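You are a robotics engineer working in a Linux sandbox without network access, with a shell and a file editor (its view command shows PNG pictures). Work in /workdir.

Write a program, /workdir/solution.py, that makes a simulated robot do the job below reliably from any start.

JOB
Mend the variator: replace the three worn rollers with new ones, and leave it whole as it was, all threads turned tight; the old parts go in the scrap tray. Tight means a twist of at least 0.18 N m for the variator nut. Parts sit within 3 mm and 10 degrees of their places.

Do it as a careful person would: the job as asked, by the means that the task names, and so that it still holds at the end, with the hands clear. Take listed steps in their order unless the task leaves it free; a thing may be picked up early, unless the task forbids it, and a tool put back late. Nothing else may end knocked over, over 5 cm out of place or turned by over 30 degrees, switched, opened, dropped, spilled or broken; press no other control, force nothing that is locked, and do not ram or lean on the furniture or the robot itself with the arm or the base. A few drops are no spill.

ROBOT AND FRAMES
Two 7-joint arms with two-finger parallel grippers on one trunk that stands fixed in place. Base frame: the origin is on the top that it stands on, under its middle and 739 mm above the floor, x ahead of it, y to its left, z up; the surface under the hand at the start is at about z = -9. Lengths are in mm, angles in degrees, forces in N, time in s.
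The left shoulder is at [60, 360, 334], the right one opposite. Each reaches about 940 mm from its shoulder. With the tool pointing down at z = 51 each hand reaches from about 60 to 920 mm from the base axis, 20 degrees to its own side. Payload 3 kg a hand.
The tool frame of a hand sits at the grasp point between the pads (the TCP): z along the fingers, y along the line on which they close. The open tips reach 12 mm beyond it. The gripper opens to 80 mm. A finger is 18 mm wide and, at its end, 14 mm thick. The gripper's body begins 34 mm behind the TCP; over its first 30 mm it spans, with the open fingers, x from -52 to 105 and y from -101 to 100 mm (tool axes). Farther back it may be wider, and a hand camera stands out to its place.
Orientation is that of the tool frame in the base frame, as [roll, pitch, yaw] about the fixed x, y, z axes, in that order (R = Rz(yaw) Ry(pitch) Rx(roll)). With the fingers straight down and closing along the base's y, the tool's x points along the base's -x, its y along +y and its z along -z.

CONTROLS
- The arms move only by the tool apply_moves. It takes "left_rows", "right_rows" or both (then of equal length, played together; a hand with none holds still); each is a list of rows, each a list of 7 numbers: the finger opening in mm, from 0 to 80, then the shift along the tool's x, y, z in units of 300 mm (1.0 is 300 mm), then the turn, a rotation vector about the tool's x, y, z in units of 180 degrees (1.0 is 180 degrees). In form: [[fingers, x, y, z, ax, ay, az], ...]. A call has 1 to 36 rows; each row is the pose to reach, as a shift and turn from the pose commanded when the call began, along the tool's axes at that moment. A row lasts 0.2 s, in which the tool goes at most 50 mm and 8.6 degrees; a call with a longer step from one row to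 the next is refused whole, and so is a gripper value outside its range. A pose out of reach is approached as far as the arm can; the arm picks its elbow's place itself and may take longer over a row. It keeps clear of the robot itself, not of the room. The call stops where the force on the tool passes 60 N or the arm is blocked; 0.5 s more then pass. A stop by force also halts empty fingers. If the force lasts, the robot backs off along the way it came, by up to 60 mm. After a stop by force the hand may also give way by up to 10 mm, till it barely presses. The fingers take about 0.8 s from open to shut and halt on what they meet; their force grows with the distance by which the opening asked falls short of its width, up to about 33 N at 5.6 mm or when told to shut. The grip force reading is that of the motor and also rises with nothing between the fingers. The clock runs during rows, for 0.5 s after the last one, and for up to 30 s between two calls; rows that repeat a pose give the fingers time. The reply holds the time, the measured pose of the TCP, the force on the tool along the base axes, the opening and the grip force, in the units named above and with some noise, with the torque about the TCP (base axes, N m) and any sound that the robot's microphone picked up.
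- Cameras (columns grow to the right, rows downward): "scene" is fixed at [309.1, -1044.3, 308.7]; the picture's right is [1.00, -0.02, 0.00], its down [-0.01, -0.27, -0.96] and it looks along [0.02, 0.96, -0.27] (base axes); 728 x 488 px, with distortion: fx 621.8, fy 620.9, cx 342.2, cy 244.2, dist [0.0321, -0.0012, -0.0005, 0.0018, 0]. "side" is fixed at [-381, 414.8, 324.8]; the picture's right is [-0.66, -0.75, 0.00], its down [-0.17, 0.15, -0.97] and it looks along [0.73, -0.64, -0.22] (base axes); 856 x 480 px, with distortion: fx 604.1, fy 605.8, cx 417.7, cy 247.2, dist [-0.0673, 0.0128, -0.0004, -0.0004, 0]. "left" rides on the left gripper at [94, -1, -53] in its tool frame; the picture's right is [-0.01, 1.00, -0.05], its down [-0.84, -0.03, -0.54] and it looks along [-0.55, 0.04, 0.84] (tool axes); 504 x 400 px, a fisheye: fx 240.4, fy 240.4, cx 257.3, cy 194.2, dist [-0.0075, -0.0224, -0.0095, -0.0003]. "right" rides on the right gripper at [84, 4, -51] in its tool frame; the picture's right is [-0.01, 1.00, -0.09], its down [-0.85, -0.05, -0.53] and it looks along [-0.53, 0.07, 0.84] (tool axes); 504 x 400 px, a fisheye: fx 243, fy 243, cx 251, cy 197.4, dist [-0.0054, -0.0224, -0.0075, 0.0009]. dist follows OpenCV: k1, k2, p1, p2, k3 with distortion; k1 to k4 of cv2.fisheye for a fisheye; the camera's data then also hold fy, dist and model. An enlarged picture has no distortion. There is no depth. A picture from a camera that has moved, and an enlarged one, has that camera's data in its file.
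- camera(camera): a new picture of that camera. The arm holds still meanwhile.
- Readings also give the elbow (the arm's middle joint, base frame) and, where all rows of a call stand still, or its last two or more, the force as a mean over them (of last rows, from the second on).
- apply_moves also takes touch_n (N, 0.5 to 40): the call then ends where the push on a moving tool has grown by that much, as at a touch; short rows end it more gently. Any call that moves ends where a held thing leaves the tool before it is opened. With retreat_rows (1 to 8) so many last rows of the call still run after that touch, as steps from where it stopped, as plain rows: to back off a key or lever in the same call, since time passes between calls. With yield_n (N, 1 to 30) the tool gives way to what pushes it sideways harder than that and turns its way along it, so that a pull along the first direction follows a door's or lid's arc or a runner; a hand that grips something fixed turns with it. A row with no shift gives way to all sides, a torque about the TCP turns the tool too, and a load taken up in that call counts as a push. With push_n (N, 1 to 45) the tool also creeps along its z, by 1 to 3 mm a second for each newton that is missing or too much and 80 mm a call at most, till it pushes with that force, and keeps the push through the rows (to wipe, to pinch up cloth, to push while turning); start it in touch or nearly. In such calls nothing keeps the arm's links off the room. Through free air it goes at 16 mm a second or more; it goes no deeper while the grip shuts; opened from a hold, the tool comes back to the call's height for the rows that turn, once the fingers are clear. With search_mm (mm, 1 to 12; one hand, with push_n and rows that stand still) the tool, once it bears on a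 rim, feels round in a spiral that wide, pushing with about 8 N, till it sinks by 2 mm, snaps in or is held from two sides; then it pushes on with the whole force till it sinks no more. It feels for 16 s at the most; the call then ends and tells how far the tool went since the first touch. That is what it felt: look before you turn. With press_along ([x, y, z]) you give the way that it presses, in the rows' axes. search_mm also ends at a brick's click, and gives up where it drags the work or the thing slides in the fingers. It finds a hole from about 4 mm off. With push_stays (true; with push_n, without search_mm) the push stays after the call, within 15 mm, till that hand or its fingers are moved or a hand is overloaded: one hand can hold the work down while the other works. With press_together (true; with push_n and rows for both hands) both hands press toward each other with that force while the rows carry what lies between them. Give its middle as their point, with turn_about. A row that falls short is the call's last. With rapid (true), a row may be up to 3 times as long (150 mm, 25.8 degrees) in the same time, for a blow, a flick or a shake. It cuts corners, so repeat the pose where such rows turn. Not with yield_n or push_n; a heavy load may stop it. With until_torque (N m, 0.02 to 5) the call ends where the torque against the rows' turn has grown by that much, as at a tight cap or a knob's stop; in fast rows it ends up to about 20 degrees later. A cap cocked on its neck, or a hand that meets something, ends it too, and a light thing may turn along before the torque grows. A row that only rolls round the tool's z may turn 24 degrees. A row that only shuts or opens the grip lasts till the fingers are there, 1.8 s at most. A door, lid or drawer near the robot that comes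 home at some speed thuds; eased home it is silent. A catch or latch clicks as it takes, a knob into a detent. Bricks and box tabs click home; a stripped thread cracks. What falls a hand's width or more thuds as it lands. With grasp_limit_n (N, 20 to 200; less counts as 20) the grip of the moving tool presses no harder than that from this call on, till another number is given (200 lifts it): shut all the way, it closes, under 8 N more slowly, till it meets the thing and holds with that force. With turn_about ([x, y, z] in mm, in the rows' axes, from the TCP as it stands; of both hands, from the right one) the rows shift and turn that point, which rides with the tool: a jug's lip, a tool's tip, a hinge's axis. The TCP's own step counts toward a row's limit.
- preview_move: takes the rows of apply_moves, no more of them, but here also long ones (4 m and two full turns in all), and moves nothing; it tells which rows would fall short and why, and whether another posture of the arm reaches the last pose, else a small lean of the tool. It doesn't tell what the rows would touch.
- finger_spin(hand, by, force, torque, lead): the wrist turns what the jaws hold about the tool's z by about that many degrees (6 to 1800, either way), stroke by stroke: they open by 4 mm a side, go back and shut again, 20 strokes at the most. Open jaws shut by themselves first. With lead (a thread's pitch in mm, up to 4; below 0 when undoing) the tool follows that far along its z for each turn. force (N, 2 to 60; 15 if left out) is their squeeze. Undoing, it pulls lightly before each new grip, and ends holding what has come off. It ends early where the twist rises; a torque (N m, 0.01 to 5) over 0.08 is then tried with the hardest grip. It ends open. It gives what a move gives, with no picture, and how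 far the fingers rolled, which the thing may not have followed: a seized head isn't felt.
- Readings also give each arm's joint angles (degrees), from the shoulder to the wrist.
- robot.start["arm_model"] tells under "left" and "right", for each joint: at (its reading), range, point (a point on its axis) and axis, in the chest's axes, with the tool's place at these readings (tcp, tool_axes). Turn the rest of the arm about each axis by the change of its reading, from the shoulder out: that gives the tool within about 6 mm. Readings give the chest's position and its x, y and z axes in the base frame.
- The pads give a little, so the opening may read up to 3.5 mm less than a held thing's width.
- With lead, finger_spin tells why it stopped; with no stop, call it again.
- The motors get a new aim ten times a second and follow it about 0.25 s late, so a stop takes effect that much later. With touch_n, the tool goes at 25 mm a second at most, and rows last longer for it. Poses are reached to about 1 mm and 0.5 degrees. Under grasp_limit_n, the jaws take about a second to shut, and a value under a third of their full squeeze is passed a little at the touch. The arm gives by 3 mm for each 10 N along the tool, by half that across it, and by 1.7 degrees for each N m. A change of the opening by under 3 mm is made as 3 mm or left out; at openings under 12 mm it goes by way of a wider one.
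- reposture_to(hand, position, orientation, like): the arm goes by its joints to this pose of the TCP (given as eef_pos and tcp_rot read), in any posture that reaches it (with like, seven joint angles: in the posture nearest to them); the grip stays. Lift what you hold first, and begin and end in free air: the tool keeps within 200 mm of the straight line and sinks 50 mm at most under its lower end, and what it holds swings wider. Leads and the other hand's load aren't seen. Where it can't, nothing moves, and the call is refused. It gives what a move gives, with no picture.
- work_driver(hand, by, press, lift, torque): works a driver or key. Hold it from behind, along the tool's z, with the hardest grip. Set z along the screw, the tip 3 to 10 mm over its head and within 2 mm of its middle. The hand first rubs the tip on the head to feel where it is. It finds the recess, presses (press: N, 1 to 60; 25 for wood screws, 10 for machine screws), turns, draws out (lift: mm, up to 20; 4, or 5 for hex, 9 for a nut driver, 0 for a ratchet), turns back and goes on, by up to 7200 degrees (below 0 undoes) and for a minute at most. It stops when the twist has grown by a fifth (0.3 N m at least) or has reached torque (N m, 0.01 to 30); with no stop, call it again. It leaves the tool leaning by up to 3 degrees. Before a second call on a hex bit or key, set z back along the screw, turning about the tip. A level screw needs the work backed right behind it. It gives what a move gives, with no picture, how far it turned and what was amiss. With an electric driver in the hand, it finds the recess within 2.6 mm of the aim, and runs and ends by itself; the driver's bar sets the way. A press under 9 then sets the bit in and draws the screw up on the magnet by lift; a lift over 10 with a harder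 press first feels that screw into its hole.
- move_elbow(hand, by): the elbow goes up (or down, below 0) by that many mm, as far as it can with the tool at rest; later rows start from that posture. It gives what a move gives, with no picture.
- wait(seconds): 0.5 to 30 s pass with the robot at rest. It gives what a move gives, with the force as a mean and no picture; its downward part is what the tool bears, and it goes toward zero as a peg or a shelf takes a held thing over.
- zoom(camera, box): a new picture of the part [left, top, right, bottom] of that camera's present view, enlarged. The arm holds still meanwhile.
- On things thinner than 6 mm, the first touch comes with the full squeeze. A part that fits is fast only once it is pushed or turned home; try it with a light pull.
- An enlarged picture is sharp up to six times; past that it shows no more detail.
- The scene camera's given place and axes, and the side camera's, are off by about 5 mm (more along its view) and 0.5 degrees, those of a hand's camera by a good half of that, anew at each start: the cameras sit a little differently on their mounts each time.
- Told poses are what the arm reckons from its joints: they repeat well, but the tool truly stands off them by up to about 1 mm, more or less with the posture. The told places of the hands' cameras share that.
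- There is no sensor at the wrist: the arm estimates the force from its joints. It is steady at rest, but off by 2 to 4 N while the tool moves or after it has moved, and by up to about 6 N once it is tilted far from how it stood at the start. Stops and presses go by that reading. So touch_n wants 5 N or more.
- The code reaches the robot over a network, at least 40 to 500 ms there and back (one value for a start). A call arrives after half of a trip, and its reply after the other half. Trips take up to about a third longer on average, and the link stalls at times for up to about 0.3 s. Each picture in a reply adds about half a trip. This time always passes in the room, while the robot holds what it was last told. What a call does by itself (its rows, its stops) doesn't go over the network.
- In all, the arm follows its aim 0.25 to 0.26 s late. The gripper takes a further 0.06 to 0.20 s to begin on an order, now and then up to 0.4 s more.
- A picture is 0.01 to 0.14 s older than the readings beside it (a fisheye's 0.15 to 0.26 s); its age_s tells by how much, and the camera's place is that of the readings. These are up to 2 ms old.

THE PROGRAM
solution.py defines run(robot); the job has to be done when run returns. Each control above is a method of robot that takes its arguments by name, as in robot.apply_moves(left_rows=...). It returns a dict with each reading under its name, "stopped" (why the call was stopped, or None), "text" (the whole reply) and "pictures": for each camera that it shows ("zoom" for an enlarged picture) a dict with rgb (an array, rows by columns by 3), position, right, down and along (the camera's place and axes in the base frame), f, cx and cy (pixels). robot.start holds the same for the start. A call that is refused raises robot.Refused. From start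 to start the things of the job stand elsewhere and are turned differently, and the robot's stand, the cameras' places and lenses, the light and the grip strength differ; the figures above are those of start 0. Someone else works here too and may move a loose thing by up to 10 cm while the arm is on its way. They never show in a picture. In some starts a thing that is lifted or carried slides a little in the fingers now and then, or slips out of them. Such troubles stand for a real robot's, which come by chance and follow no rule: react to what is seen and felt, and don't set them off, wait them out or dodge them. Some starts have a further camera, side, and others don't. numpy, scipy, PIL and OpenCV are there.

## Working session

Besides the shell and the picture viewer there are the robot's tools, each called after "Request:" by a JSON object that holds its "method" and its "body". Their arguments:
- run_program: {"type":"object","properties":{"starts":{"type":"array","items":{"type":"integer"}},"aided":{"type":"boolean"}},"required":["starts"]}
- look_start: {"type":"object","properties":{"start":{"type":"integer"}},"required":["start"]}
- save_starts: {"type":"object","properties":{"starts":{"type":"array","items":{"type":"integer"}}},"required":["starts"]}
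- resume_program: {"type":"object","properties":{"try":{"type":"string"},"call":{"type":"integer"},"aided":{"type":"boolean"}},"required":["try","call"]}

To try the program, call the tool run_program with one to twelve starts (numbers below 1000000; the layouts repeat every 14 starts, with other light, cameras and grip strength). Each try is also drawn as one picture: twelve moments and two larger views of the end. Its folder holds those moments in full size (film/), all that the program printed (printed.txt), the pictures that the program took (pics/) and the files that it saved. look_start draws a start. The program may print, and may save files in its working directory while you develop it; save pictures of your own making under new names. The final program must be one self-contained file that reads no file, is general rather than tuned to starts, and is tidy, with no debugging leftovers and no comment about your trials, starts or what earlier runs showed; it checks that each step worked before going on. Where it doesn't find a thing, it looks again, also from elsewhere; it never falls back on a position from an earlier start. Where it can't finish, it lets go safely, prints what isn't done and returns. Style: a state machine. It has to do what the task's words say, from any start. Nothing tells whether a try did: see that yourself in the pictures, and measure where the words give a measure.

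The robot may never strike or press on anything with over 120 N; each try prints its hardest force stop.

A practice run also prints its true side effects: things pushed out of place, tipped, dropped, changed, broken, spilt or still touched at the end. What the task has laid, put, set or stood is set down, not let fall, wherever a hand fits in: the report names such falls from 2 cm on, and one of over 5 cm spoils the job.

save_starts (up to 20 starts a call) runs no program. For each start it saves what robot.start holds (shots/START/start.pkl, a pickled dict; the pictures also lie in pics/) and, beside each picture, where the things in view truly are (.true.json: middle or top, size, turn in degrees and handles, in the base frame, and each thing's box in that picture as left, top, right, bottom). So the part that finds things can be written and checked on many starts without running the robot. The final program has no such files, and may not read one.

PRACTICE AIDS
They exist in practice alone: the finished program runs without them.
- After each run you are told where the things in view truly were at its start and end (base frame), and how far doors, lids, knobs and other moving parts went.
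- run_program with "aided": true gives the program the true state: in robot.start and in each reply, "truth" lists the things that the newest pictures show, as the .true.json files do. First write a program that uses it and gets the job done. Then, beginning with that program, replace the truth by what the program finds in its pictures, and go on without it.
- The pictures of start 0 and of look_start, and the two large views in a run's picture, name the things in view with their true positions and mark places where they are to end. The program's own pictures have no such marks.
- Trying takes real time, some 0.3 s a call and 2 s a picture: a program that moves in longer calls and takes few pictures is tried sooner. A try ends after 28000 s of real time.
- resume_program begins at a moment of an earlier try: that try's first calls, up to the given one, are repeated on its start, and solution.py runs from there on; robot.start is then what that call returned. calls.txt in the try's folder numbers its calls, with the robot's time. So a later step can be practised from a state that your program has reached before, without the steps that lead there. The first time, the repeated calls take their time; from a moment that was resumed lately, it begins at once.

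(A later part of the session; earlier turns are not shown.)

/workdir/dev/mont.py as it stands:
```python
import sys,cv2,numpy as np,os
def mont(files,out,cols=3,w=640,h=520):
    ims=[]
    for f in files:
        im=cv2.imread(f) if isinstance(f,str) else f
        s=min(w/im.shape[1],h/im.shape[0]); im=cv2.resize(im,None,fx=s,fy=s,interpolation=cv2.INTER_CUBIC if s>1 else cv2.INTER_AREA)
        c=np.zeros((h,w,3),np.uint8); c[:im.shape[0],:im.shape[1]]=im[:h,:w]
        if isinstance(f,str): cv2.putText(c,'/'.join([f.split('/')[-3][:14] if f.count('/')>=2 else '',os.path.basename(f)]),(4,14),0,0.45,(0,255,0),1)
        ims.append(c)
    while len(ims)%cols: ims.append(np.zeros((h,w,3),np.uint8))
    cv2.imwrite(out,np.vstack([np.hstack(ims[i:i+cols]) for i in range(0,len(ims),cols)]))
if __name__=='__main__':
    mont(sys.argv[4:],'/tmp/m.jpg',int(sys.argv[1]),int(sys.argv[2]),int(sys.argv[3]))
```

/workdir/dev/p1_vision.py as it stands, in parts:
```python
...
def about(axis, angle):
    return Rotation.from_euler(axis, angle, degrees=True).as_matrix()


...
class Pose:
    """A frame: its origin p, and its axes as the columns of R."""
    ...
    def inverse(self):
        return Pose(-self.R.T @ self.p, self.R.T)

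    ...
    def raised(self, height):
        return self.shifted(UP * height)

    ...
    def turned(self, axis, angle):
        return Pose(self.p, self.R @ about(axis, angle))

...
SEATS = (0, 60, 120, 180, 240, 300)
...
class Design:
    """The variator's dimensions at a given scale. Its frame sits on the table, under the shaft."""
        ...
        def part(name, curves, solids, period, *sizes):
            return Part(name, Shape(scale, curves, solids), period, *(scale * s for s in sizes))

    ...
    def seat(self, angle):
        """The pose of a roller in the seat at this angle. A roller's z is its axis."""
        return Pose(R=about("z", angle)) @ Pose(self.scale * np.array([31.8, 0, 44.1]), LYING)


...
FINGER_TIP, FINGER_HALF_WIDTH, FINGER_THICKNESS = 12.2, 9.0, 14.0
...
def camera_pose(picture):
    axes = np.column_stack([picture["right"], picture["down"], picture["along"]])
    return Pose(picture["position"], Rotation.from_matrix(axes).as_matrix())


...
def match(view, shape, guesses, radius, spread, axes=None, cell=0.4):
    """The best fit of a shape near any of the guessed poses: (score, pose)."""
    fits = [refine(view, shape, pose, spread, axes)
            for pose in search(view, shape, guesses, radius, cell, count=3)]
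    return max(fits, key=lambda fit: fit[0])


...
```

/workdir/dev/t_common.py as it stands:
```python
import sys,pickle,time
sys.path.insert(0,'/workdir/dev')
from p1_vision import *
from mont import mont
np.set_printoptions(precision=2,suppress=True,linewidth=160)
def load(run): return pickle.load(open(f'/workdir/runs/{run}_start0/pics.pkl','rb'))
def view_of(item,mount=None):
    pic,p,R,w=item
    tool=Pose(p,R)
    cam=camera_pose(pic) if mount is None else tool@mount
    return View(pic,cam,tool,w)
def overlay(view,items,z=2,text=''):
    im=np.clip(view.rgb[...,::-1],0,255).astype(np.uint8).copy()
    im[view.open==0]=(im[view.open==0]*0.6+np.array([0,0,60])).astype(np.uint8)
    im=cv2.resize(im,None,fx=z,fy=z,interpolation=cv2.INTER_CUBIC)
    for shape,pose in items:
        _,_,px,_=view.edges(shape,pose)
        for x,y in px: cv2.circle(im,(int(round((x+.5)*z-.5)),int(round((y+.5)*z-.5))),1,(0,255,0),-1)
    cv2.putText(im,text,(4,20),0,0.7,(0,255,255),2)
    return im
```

View /tmp/m.jpg

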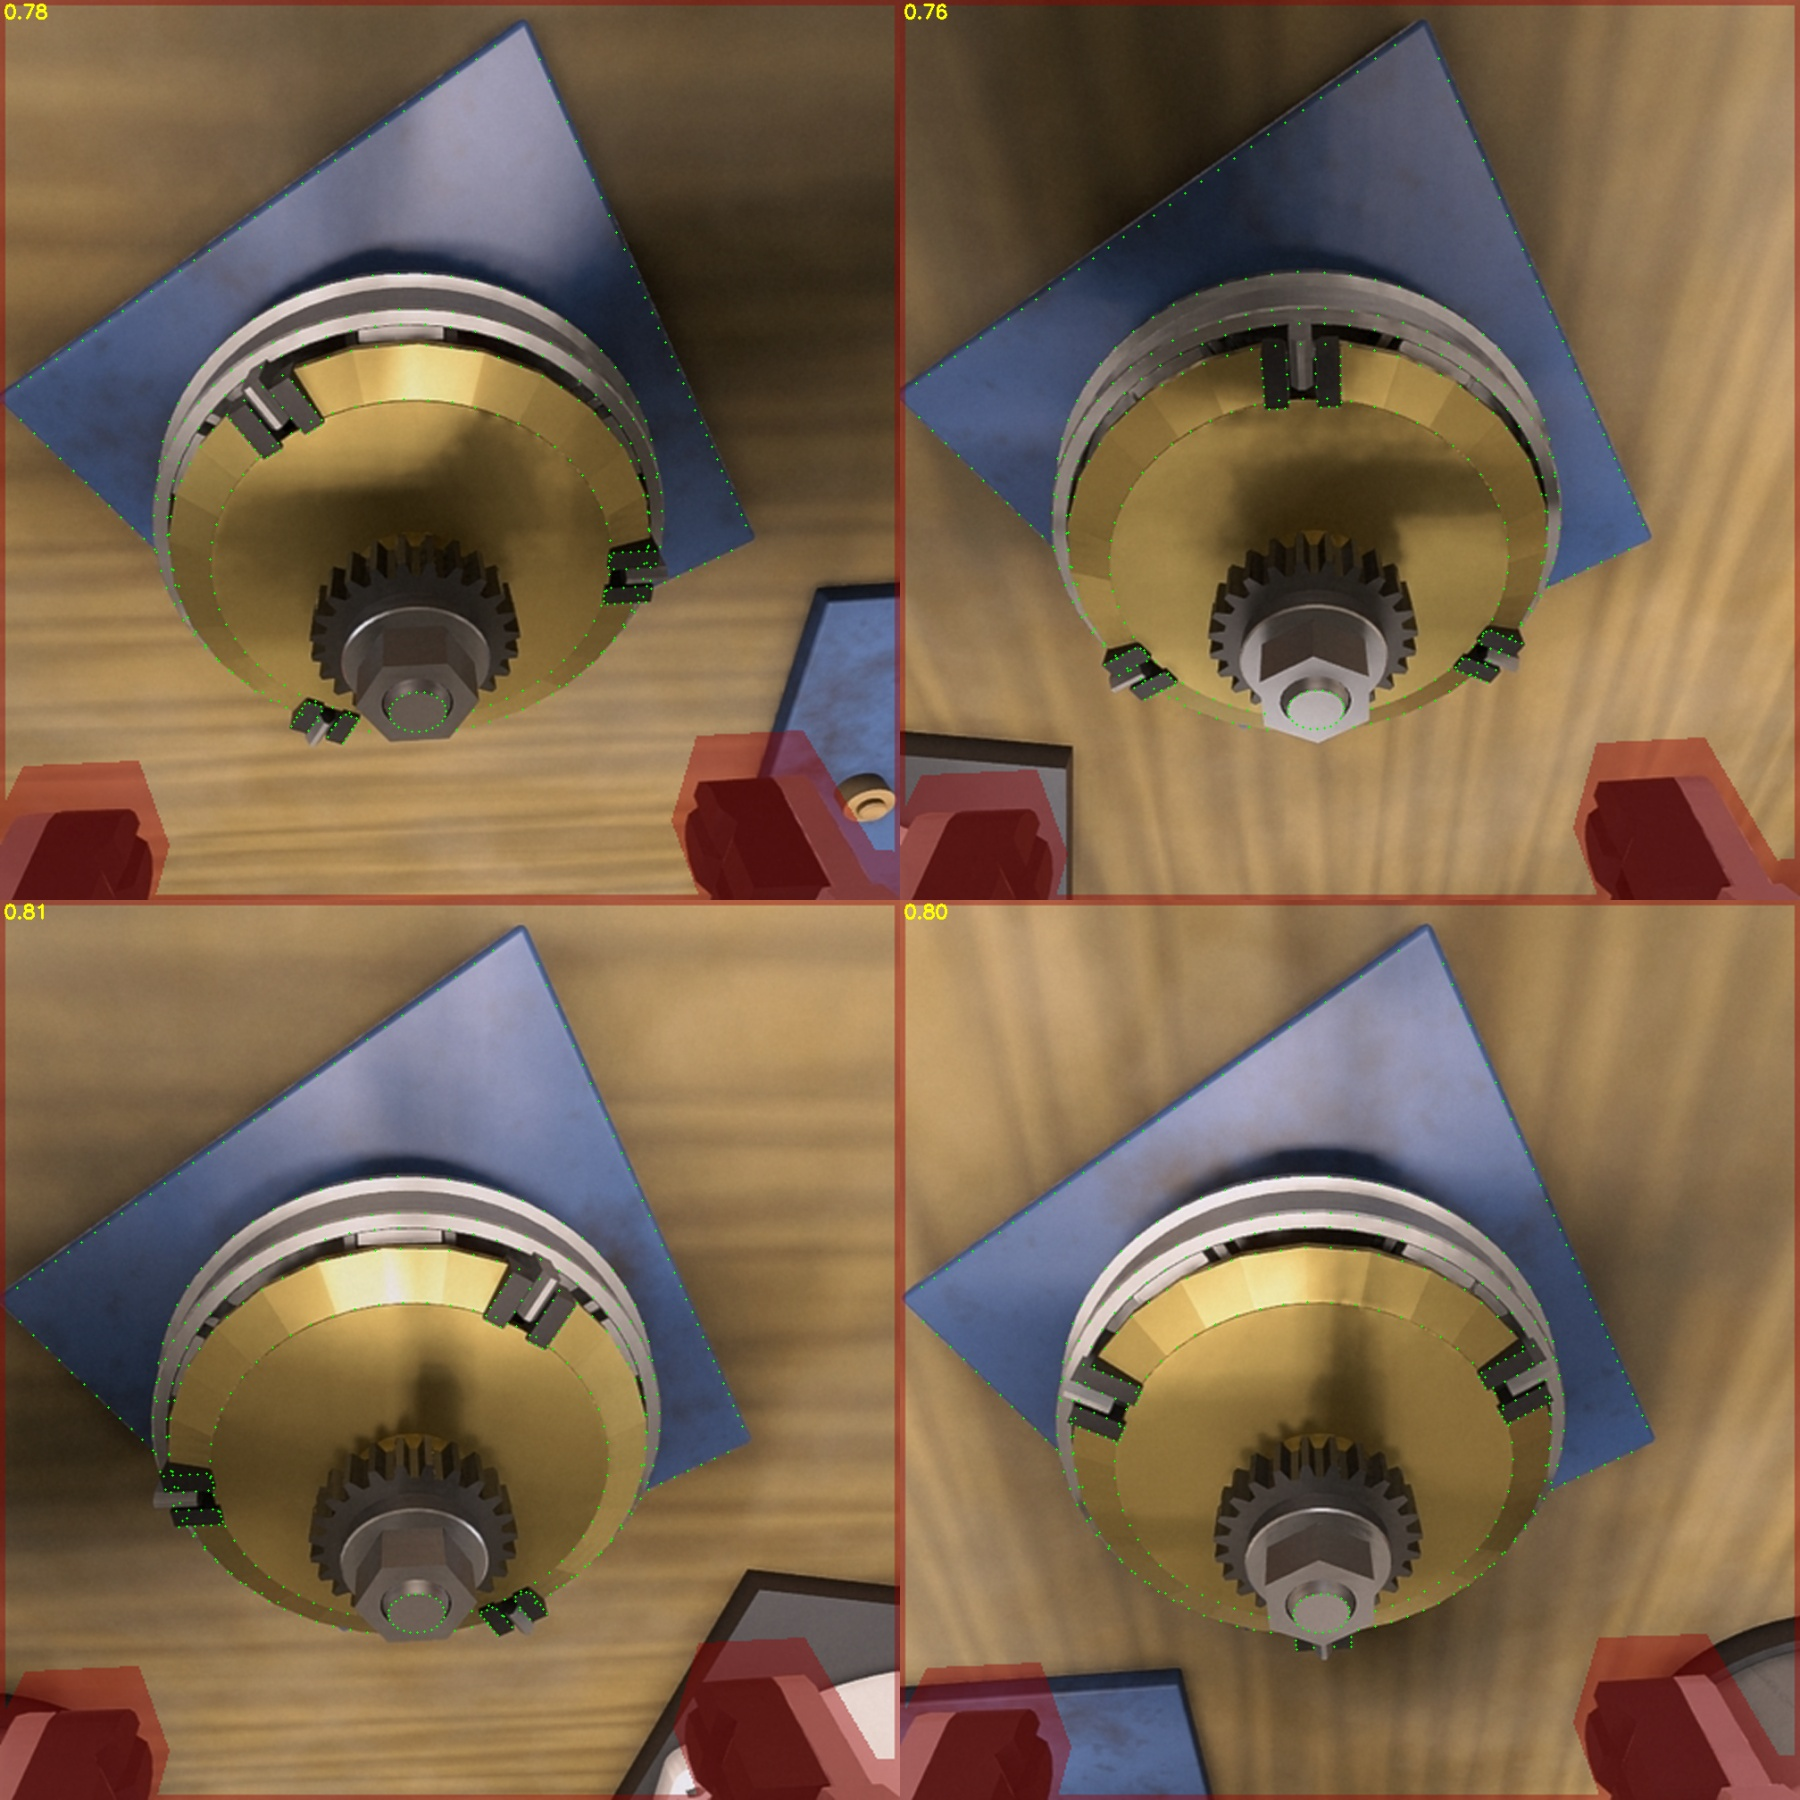

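```bash
cd /workdir && cat > /tmp/t2.py <<'EOF'
import sys; sys.path.insert(0,'/workdir/dev')
from t_common import *
p,R,s=pickle.load(open('/tmp/cal0.pkl','rb')); M=Pose(p+(1.65,0,0),R)
P=load('004'); P3=load('003')
D=Design(1.0)
V=Pose((222.9,-126.5,-9),about('z',-47.4))
ims=[]
def go(item,name,guess,radius,spread,tag):
    v=view_of(item,M); part=D.parts[name]
    t=time.time()
    n={'nut':10,'gear':5,'washer':1,'plate':40}[name]
    gs=[guess.turned('z',part.period*k/n) for k in range(n)]
    sc,pose=match(v,part.shape,gs,radius,spread)
    print(tag,name,round(sc,2),pose.p,round(pose.yaw,1),round(pose.tilt,1),'tool',v.tool.p,'w',item[3],'f',item[0]['f'],round(time.time()-t,2))
    ims.append(overlay(v,[(part.shape,pose)],text=f'{tag} {name} {sc:.2f}'))
S=(2,2,0.05,0.05,0.05,10)
H=(2,2,1,4,4,10)
go(P3[1],'nut',V.raised(80.7),5,S,'top')
go(P3[9],'nut',V.raised(80.7),5,S,'top')
for i,name in ((3,'washer'),(8,'gear'),(12,'plate')): go(P[i],name,V.raised(D.parts[name].seat),5,S,'top')
for i,name in ((0,'nut'),(5,'washer'),(10,'gear'),(15,'plate')):
    go(P[i],name,Pose(P[i][1]).raised(-FINGER_TIP-D.parts[name].tips),5,H,'hand')
for i,name,xy,z in ((1,'nut',(274,52),-0.6),(6,'washer',(372,107),-0.6),(11,'gear',(424,89),-0.6)):
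    go(P[i],name,Pose((*xy,z)),10,S,'board')
mont(ims,'/tmp/m.jpg',4,500,500)
EOF
python3 /tmp/t2.py
```

```text
top nut 0.8 [ 221.36 -128.86   71.7 ] -47.2 0.0 tool [ 220.9 -129.   115. ] w 80.0 f 1284.4 0.09
top nut 0.84 [ 221.2  -130.67   71.71] -47.3 0.0 tool [ 221.  -128.5   85.2] w 29.4 f 888.1 0.08
top washer 0.55 [ 222.13 -128.4    66.8 ] -52.8 0.0 tool [ 221.3 -126.9  112.1] w 79.7 f 1146.1 0.07
top gear 0.51 [ 222.42 -128.31   58.21] -41.8 0.0 tool [ 222.9 -125.8  112.6] w 80.0 f 1146.1 0.09
top plate 0.63 [ 222.01 -127.41   42.07] -47.0 0.0 tool [ 221.9 -126.7  112.4] w 80.0 f 398.4 0.17
hand nut 0.98 [273.01  50.88  23.69] 43.2 0.4 tool [273.5  52.4  37.4] w 17.7 f 888.1 0.08
hand washer 0.88 [373.2  105.85  23.66] 0.0 0.5 tool [373.9 107.9  36.4] w 25.7 f 888.1 0.07
hand gear 0.86 [423.08  89.2   25.55] 3.1 0.3 tool [423.3  90.   36.7] w 37.5 f 888.1 0.11
hand plate 0.75 [370.1  -27.5   17.15] 73.4 0.2 tool [370.3 -26.9  36.1] w 26.4 f 278.9 0.17
board nut 0.99 [273.87  51.38  -0.59] 43.3 0.0 tool [273.1  52.4  42.5] w 31.9 f 942.1 0.08
board washer 0.83 [373.28 105.82  -0.6 ] 4.3 0.0 tool [372.5 107.2  41.2] w 37.5 f 942.1 0.07
board gear 0.59 [423.2   87.88  -0.59] 2.9 0.0 tool [422.8  89.4  41.8] w 50.5 f 942.1 0.09
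```

View /tmp/m.jpg

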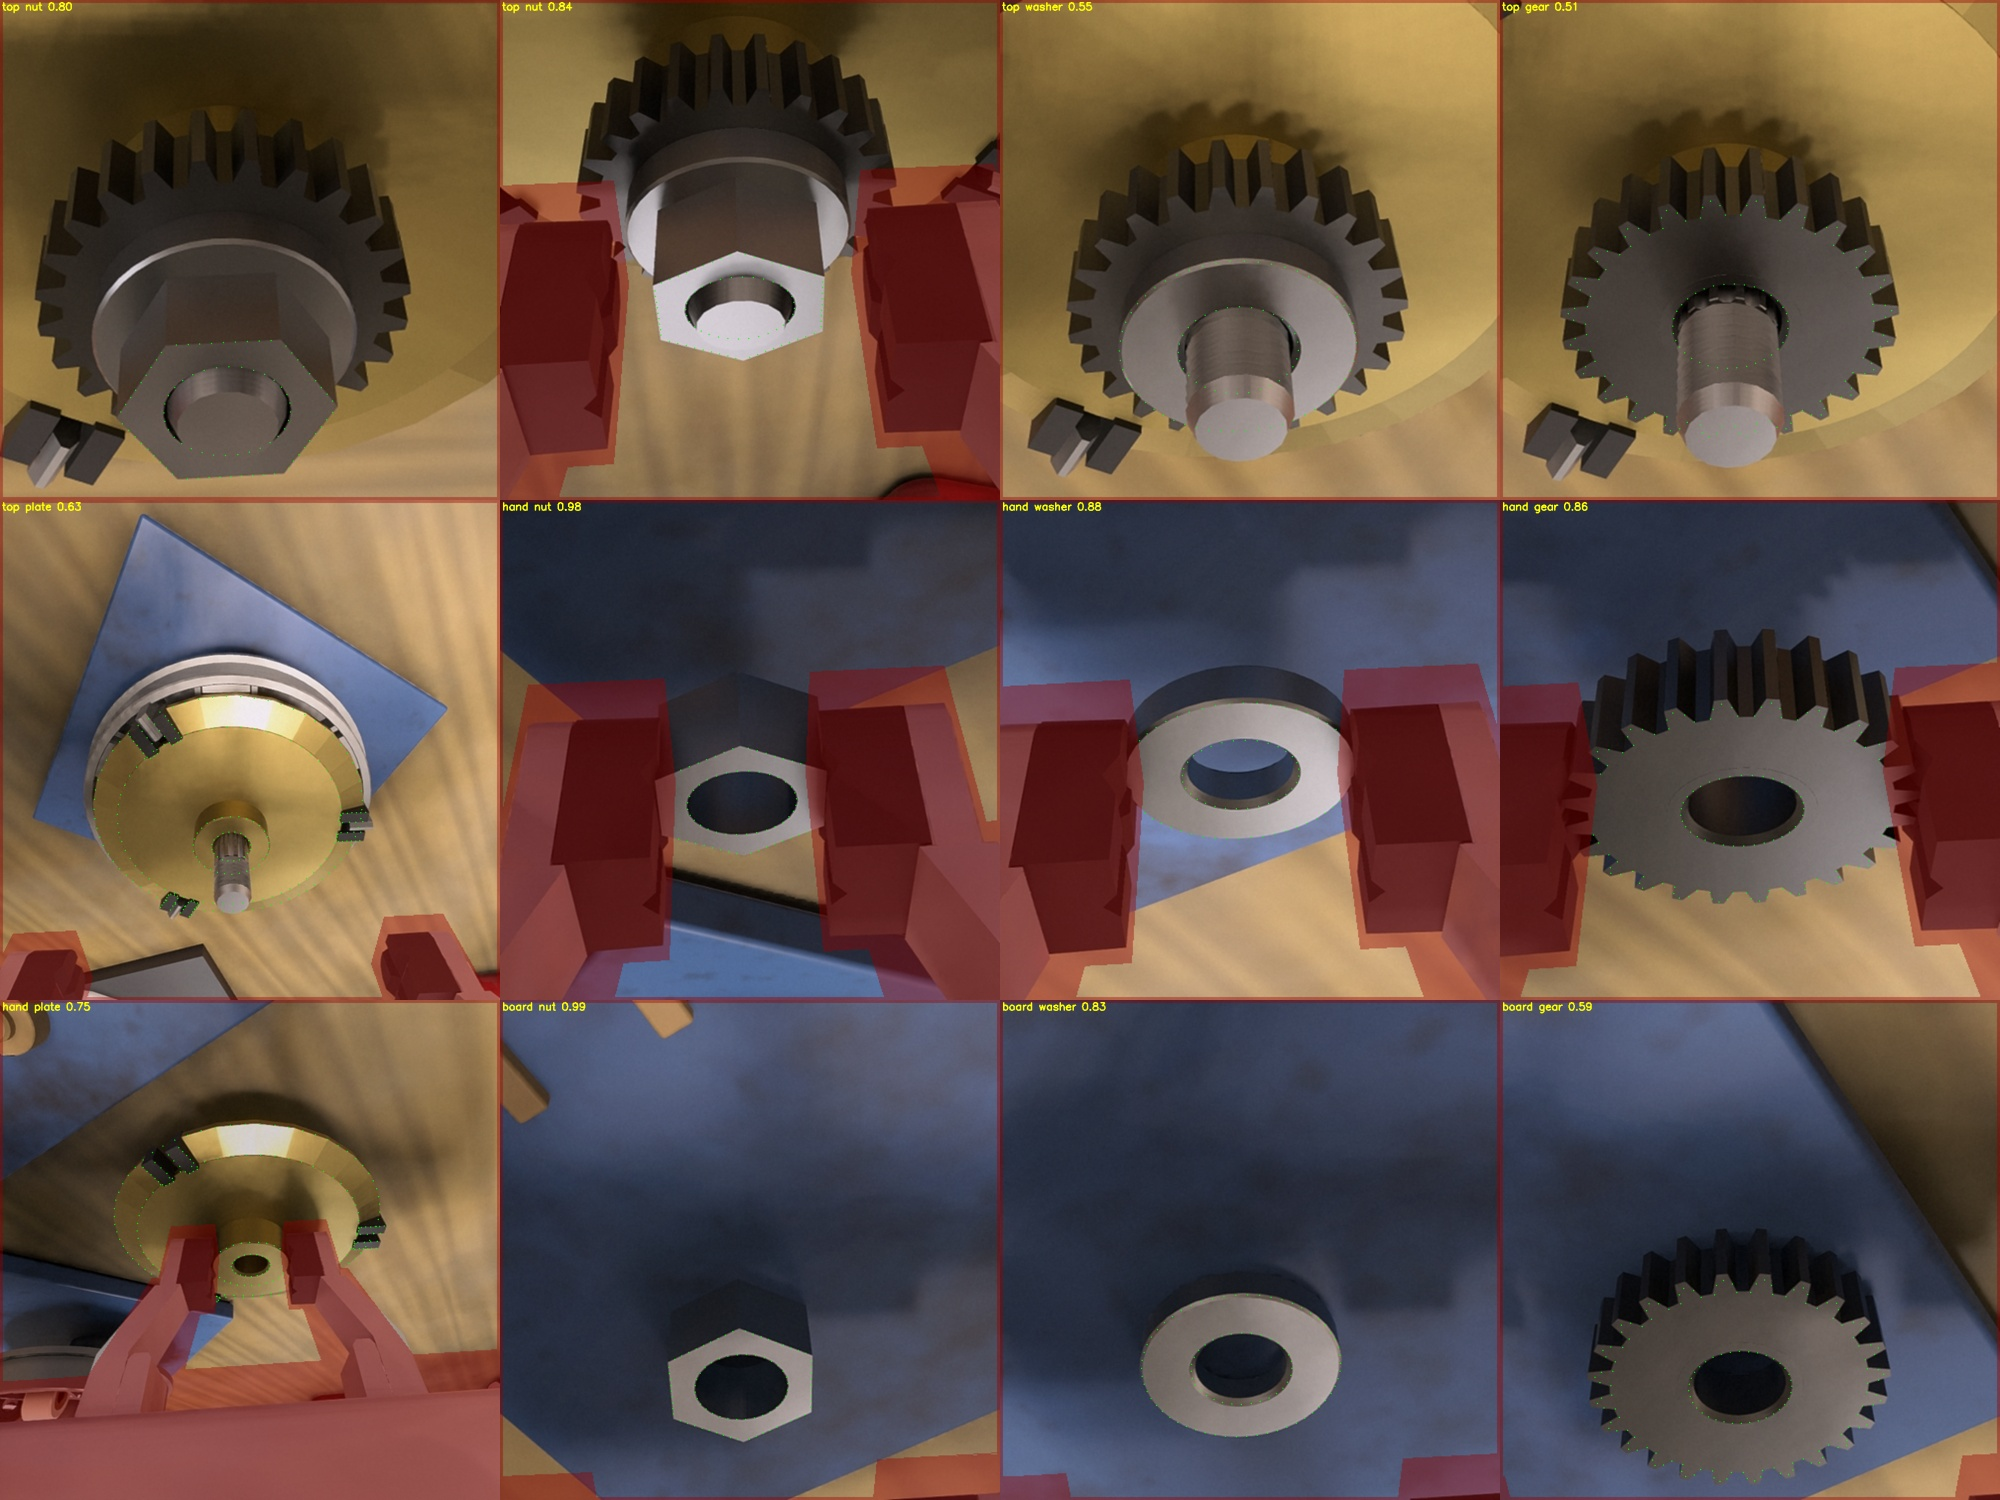

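```bash
cd /workdir && cat > /tmp/t3.py <<'EOF'
import sys; sys.path.insert(0,'/workdir/dev')
from t_common import *
p,R,s=pickle.load(open('/tmp/cal0.pkl','rb')); M=Pose(p+(1.65,0,0),R)
P=load('004'); P3=load('003'); P6=load('006'); P7=load('007')
D=Design(1.0)
V=Pose((222.9,-126.5,-9),about('z',-47.4))
H=(2,2,1,4,4,10)
for i,name in ((0,'nut'),(4,'washer'),(5,'washer'),(9,'gear'),(10,'gear'),(14,'plate'),(15,'plate')):
    v=view_of(P[i],M); part=D.parts[name]
    n={'nut':10,'gear':5,'washer':1,'plate':40}[name]
    guess=Pose(P[i][1]).raised(-FINGER_TIP-D.parts[name].tips)
    sc,pose=match(v,part.shape,[guess.turned('z',part.period*k/n) for k in range(n)],5,H)
    print(name,round(sc,2),(v.tool.inverse()@pose).p, 'told mount',(v.tool.inverse()@camera_pose(P[i][0])).p, P[i][0]['cx'],P[i][0]['cy'])
ims=[]
for tag,Q in (('4',P),('6',P6),('7',P7)):
  for i in range(17 if tag=='4' else 0,len(Q)):
    v=view_of(Q[i],M)
    t=time.time()
    try: sc,pose=match(v,D.variator[0],[V],8,(3,3,0.3,0.2,0.2,2),cell=0.5)
    except Exception as e: print(tag,i,e); continue
    print(tag,i,round(sc,2),pose.p,round(pose.yaw,2),round(pose.tilt,2),Q[i][0]['f'],round(time.time()-t,2))
    ims.append(overlay(v,[(D.variator[0],pose)]+[(D.roller,pose@D.seat(a)) for a in SEATS],text=f'{tag}.{i} {sc:.2f}'))
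mont(ims,'/tmp/m.jpg',6,330,330)
EOF
python3 /tmp/t3.py
```

```text
nut 0.98 [-1.62 -0.06 13.71] told mount [ 92.98  -0.17 -53.74] 262.5 -133.4
washer 0.56 [-2.19 -0.07 12.79] told mount [ 93.01  -0.42 -53.4 ] 262.5 -133.4
washer 0.88 [-2.16 -0.06 12.74] told mount [ 92.75  -0.5  -53.6 ] 262.5 -133.4
gear 0.5 [-1.25  0.08 11.42] told mount [ 92.91  -0.4  -53.14] 262.5 -133.4
gear 0.86 [-0.83  0.05 11.15] told mount [ 93.02  -1.09 -53.7 ] 262.5 -133.4
plate 0.28 [-0.37  0.06 18.71] told mount [ 92.92  -0.49 -53.2 ] 262.5 -133.4
plate 0.75 [-0.6  -0.04 18.95] told mount [ 93.09  -0.89 -53.46] 258.5 127.7
4 17 0.69 [ 222.94 -126.57   -8.28] -47.05 0.14 549.6 0.17
4 18 0.73 [ 222.87 -126.66   -8.27] -47.06 0.16 549.6 0.16
4 19 0.72 [ 222.62 -126.74   -8.2 ] -47.05 0.14 549.6 0.16
4 20 0.0 [ 227.9 -133.5   -9. ] -47.4 0.0 4017.4 0.08
4 21 0.0 [ 214.9 -134.5   -9. ] -47.4 0.0 4131.2 0.07
4 22 0.79 [ 222.91 -126.89   -8.58] -47.08 0.21 606.1 0.15
4 23 0.8 [ 223.   -127.05   -8.47] -47.08 0.27 606.1 0.17
6 0 0.6 [ 221.65 -127.19   -8.37] -46.97 0.16 815.9 0.14
6 1 0.0 [ 229.9 -128.    -9. ] -47.4 0.0 3013.1 0.07
6 2 0.66 [ 221.62 -127.27   -8.04] -47.09 0.09 815.9 0.13
6 3 0.55 [ 221.39 -127.05   -8.26] -47.17 0.15 815.9 0.13
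6 4 0.67 [ 221.64 -127.19   -8.09] -47.06 0.06 815.9 0.14
6 5 0.63 [ 221.39 -127.27   -8.25] -47.01 0.1 815.9 0.13
6 6 0.67 [ 221.55 -127.1    -8.06] -47.03 0.1 815.9 0.13
7 0 0.77 [ 222.94 -126.55   -7.93] -47.03 0.18 366.2 0.15
7 1 0.67 [ 223.56 -126.83   -8.74] -46.28 0.05 954.3 0.14
7 2 0.5 [ 223.84 -126.72   -8.78] -49.47 0.04 954.3 0.12
7 3 0.66 [ 223.19 -126.4    -8.76] -46.98 0.12 954.3 0.13
7 4 0.0 [ 226.4 -120.    -9. ] -47.4 0.0 3013.1 0.07
7 5 0.74 [ 222.97 -126.27   -8.14] -47.08 0.2 699.1 0.15
```

View /tmp/m.jpg

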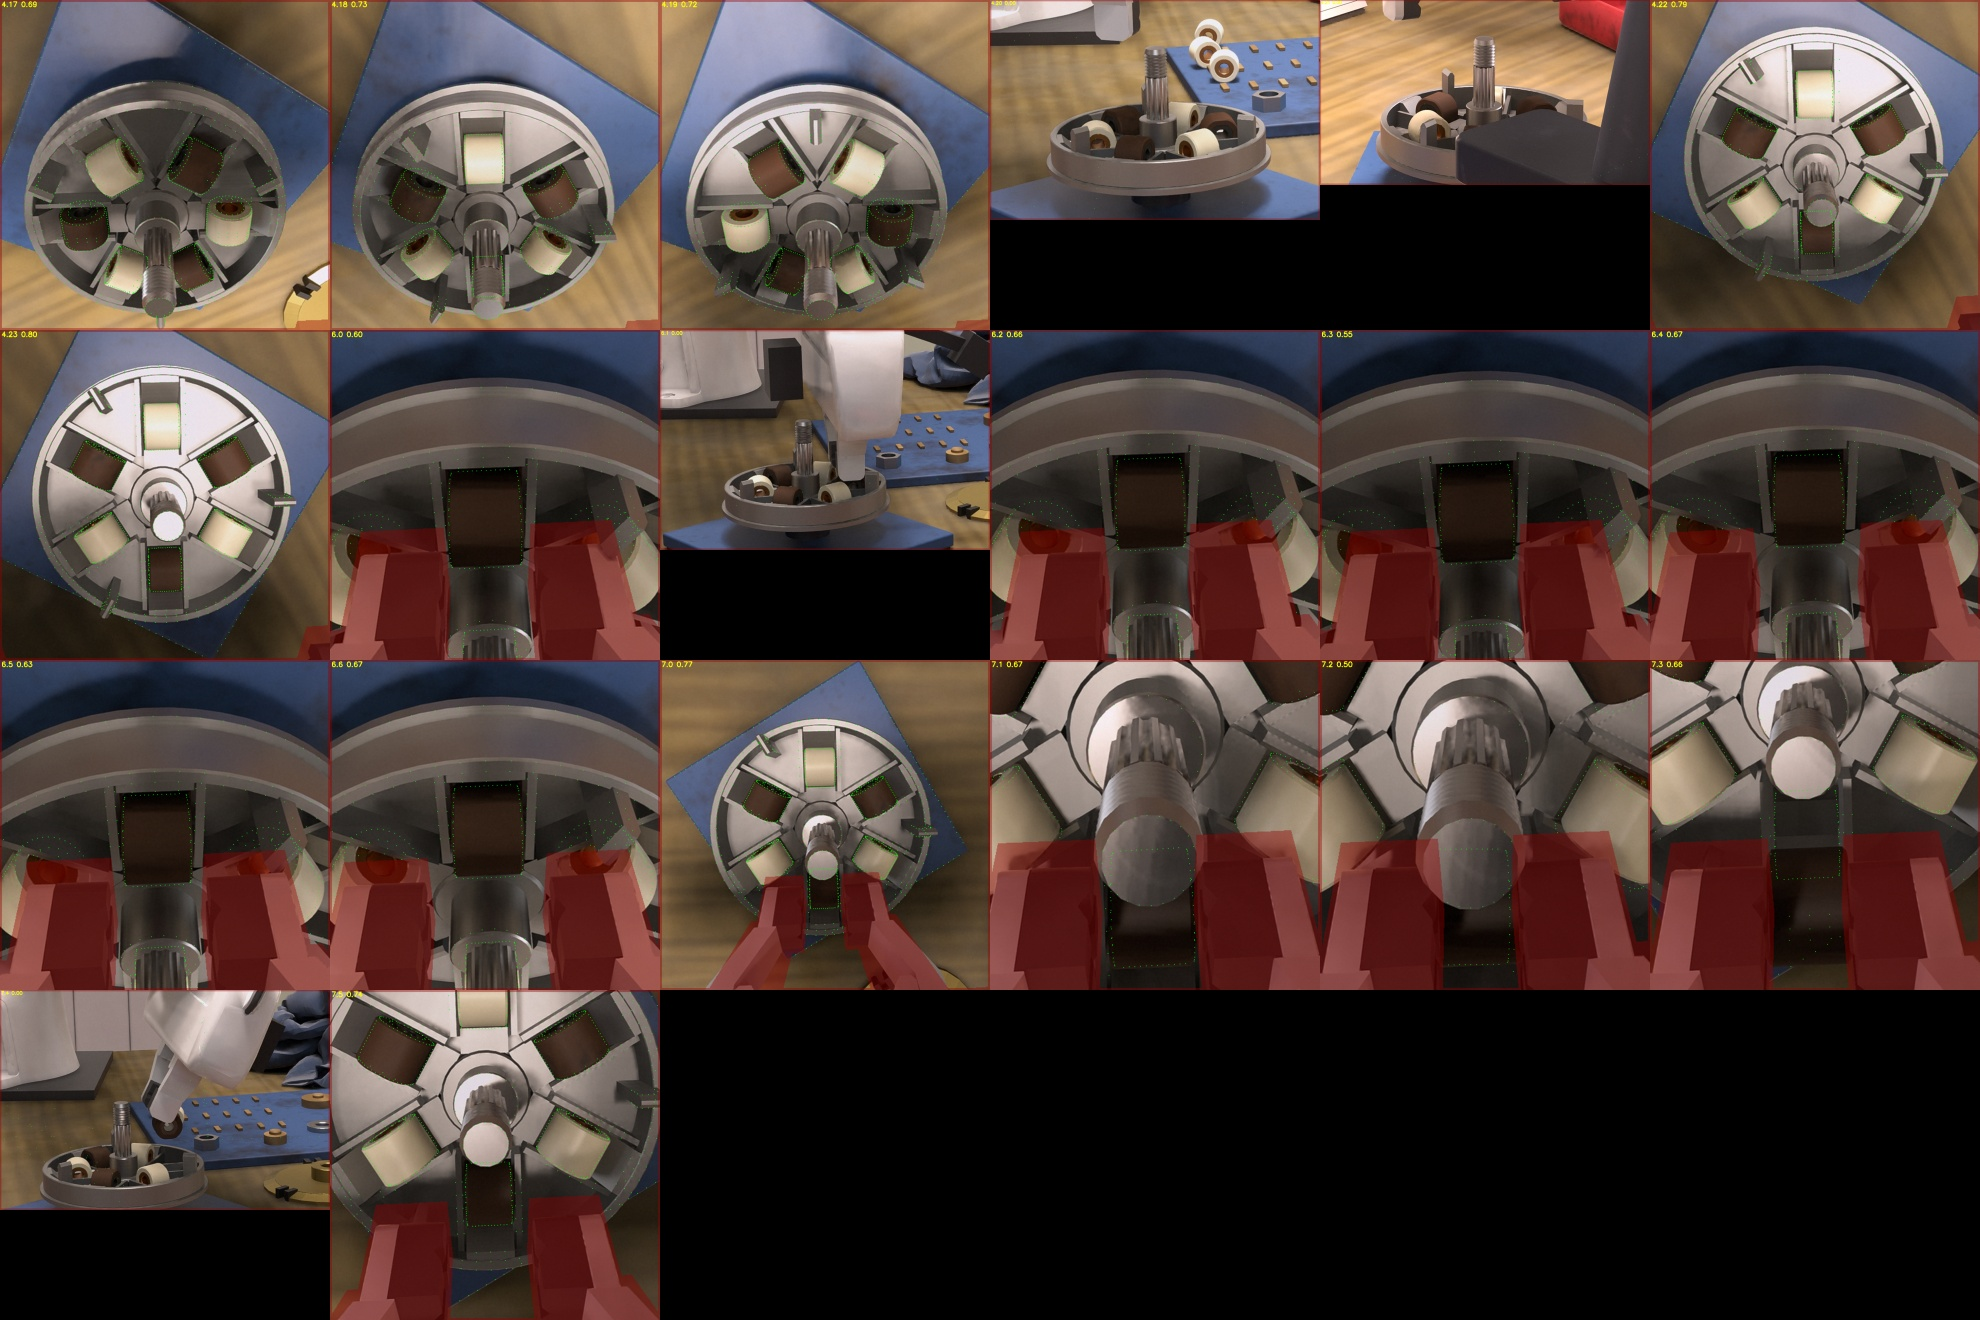

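```bash
cd /workdir && ls runs/003_start0 && grep -n "box" runs/003_start0/*.py runs/004_start0/*.py 2>/dev/null | cut -c1-220 | head; cat runs/003_start0/pics/003_zoom.json | head -c 700; echo; python3 - <<'EOF'
import pickle,json,math,numpy as np
s=pickle.load(open('shots/0/start.pkl','rb'))
print(s.keys())
print({k:(v if k!='rgb' else None) for k,v in s['pictures']['left'].items()})
print(s['arm_model'].keys()); print(s['arm_model']['left'])
print([j['range'] for j in s['arm_model']['right']['joints']] if 'joints' in s['arm_model']['right'] else s['arm_model']['right'])
import glob
for n in range(14):
    T={}
    for f in glob.glob(f'shots/{n}/pics/*.true.json'):
        for t in json.load(open(f))['things']:
            if 'centre' in t: T[(t['name'],tuple(t['centre']))]=t
    v=[t for t in T.values() if t['name']=='variator pulley'][0]
    c=v['centre']; az=math.degrees(math.atan2(c[1]-360,c[0]-60))
    tr=[t for t in T.values() if t['name']=='scrap tray'][0]
    oth=[(t['name'],t['centre'][:2],t.get('top_z')) for t in T.values() if 'top_z' in t]
    print(n,c[:2],v['yaw'],'pole',round(math.hypot(c[0],c[1])),'rbase',round(math.hypot(c[0]-60,c[1]+360)),'J7',[round((v['yaw']+a-az+225)%360-225) for a in (60,180,300)],'tray',tr['centre'][:2],tr['size'],tr['yaw'],round(math.hypot(tr['centre'][0]-60,tr['centre'][1]-360)),oth)
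EOF
```

```text
calls.txt
film
film.png
pics
pics.pkl
printed.txt
solution.py
runs/003_start0/solution.py:45:        r=robot.zoom(camera=c,box=b); pics.append((r['pictures']['zoom'],L.mp,L.mR,L.width)); return r
runs/004_start0/solution.py:44:        r=robot.zoom(camera=c,box=b); pics.append((r['pictures']['zoom'],L.mp,L.mR,L.width)); return r
{"position": [130.4, -148.6, 168.7], "right": [-0.1977, 0.979, 0.05], "down": [0.8264, 0.1391, 0.5457], "along": [0.5273, 0.1493, -0.8365], "f": 398.4, "cx": 244.6, "cy": 288.4, "age_s": 0.209}
dict_keys(['stopped', 'text', 'time_s', 'left_eef_pos', 'left_tcp_rot', 'left_contact_force', 'left_moment', 'left_width', 'left_gripper_force', 'left_joint angles', 'left_elbow', 'right_eef_pos', 'right_tcp_rot', 'right_contact_force', 'right_moment', 'right_width', 'right_gripper_force', 'right_joint angles', 'right_elbow', 'chest position', 'chest axes', 'pictures', 'arm_model'])
{'position': array([446.9,  39.4, 366. ]), 'right': array([0.0074, 0.9987, 0.0507]), 'down': array([ 0.8369, -0.0339,  0.5463]), 'along': array([ 0.5474,  0.0384, -0.8361]), 'f': 240.4, 'cx': 257.3, 'cy': 194.2, 'fy': 240.4, 'dist': array([-0.0075, -0.0224, -0.0095, -0.0003]), 'model': 'fisheye', 'age_s': 0.202, 'rgb': None}
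dict_keys(['left', 'right'])
{'at': [27.13, 6.01, 6.76, 113.94, -0.8, 60.09, 34.26], 'range': [[-164.0, 164.0], [-99.0, 99.0], [-164.0, 164.0], [6.0, 174.0], [-164.0, 164.0], [-33.0, 179.0], [-209.0, 119.0]], 'point': [[60.0, 360.0, 0.0], [60.0, 360.0, 0.0], [89.5, 344.9, 314.3], [157.5, 299.1, 305.7], [467.3, 89.5, 185.8], [467.3, 89.5, 185.8], [540.0, 39.9, 78.8]], 'axis': [[0.0, 0.0, -1.0], [0.4561, 0.8899, 0.0], [-0.0932, 0.0478, -0.9945], [0.5571, 0.8303, -0.0123], [-0.7164, 0.4881, 0.4986], [0.5629, 0.8265, -0.0003], [0.0002, 0.0002, 1.0]], 'slides': [False, False, False, False, False, False, False], 'tcp': [540.0, 39.9, -21.2], 'tool_axes': [[-1.0, -0.0001, 0.0002], [0.0, 1.0, -0.0002], [-0.0002, -0.0002, -1.0]]}
{'at': [-2.76, -7.91, 0.83, 140.95, 0.15, 46.83, -2.11], 'range': [[-164.0, 164.0], [-99.0, 99.0], [-164.0, 164.0], [6.0, 174.0], [-164.0, 164.0], [-33.0, 179.0], [-209.0, 119.0]], 'point': [[60.0, -360.0, 0.0], [60.0, -360.0, 0.0], [16.6, -357.9, 313.0], [98.2, -360.6, 324.4], [435.0, -372.4, 122.6], [435.0, -372.4, 122.6], [523.2, -375.6, 15.8]], 'axis': [[0.0, 0.0, 1.0], [0.0481, 0.9988, 0.0], [-0.1374, 0.0066, 0.9905], [0.0337, 0.9994, -0.002], [0.7304, -0.026, -0.6826], [0.0355, 0.9994, -0.0001], [0.0022, -0.0002, -1.0]], 'slides': [False, False, False, False, False, False, False], 'tcp': [523.4, -375.6, -84.2], 'tool_axes': [[-1.0, -0.0012, -0.0022], [-0.0012, 1.0, -0.0002], [0.0022, -0.0002, -1.0]]}
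0 [221.0, -129.0] -48.0 pole 256 rbase 282 J7 [84, -156, -36] tray [370.0, -458.0] [156.0, 119.0, 33.0] -103.0 875 [('red towel', [646.0, -456.0], 54.0), ('black rag', [530.0, 188.0], 31.0)]
1 [376.0, -170.0] -26.0 pole 413 rbase 369 J7 [93, -147, -27] tray [379.0, -419.0] [156.0, 128.0, 37.0] -98.0 842 [('black rag', [485.0, 193.0], 34.0), ('red towel', [636.0, -443.0], 57.0)]
2 [303.0, -273.0] -140.0 pole 408 rbase 258 J7 [-11, 109, -131] tray [380.0, -498.0] [151.0, 120.0, 34.0] -93.0 916 [('black rag', [564.0, 69.0], 33.0), ('red towel', [595.0, -585.0], 56.0)]
3 [310.0, -182.0] -120.0 pole 359 rbase 307 J7 [5, 125, -115] tray [384.0, -371.0] [162.0, 124.0, 38.0] -70.0 800 [('red towel', [618.0, -441.0], 60.0), ('black rag', [498.0, 202.0], 36.0)]
4 [358.0, -187.0] -60.0 pole 404 rbase 345 J7 [61, -179, -59] tray [390.0, -472.0] [141.0, 121.0, 35.0] -53.0 895 [('red towel', [621.0, -460.0], 55.0), ('black rag', [450.0, 172.0], 32.0)]
5 [342.0, -175.0] -77.0 pole 384 rbase 337 J7 [45, -195, -75] tray [441.0, -347.0] [139.0, 116.0, 33.0] -74.0 803 [('red towel', [666.0, -385.0], 60.0)]
6 [221.0, -147.0] -124.0 pole 265 rbase 267 J7 [8, 128, -112] tray [386.0, -321.0] [156.0, 123.0, 35.0] -85.0 755 [('red towel', [607.0, -418.0], 55.0), ('black rag', [522.0, 231.0], 32.0)]
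7 [217.0, -245.0] -72.0 pole 327 rbase 195 J7 [63, -177, -57] tray [404.0, -445.0] [153.0, 123.0, 35.0] -87.0 875 [('black rag', [510.0, 200.0], 35.0), ('red towel', [666.0, -436.0], 58.0)]
8 [326.0, -196.0] -60.0 pole 380 rbase 312 J7 [64, -176, -56] tray [292.0, -402.0] [146.0, 117.0, 37.0] -108.0 797 [('black rag', [498.0, 155.0], 39.0), ('red towel', [580.0, -494.0], 62.0)]
9 [188.0, -124.0] -43.0 pole 225 rbase 268 J7 [92, -148, -28] tray [337.0, -337.0] [162.0, 113.0, 34.0] -99.0 750 [('red towel', [583.0, -423.0], 56.0), ('black rag', [531.0, 229.0], 33.0)]
10 [354.0, -174.0] -92.0 pole 394 rbase 348 J7 [29, -211, -91] tray [390.0, -431.0] [150.0, 120.0, 37.0] -55.0 857 [('black rag', [467.0, 138.0], 38.0), ('red towel', [639.0, -493.0], 61.0), ('blue work t-shirt', [344.0, 350.0], 142.0)]
11 [160.0, -135.0] -87.0 pole 209 rbase 246 J7 [52, -188, -68] tray [355.0, -344.0] [161.0, 112.0, 33.0] -91.0 763 [('black rag', [543.0, 209.0], 35.0), ('red towel', [639.0, -439.0], 58.0)]
12 [280.0, -88.0] -117.0 pole 294 rbase 350 J7 [7, 127, -113] tray [324.0, -326.0] [149.0, 124.0, 34.0] -64.0 735 [('black rag', [544.0, 287.0], 38.0), ('red towel', [568.0, -367.0], 61.0)]
13 [368.0, -235.0] -79.0 pole 437 rbase 332 J7 [44, -196, -76] tray [405.0, -405.0] [141.0, 122.0, 34.0] -87.0 839 [('red towel', [645.0, -427.0], 60.0), ('black rag', [492.0, 210.0], 37.0)]
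```

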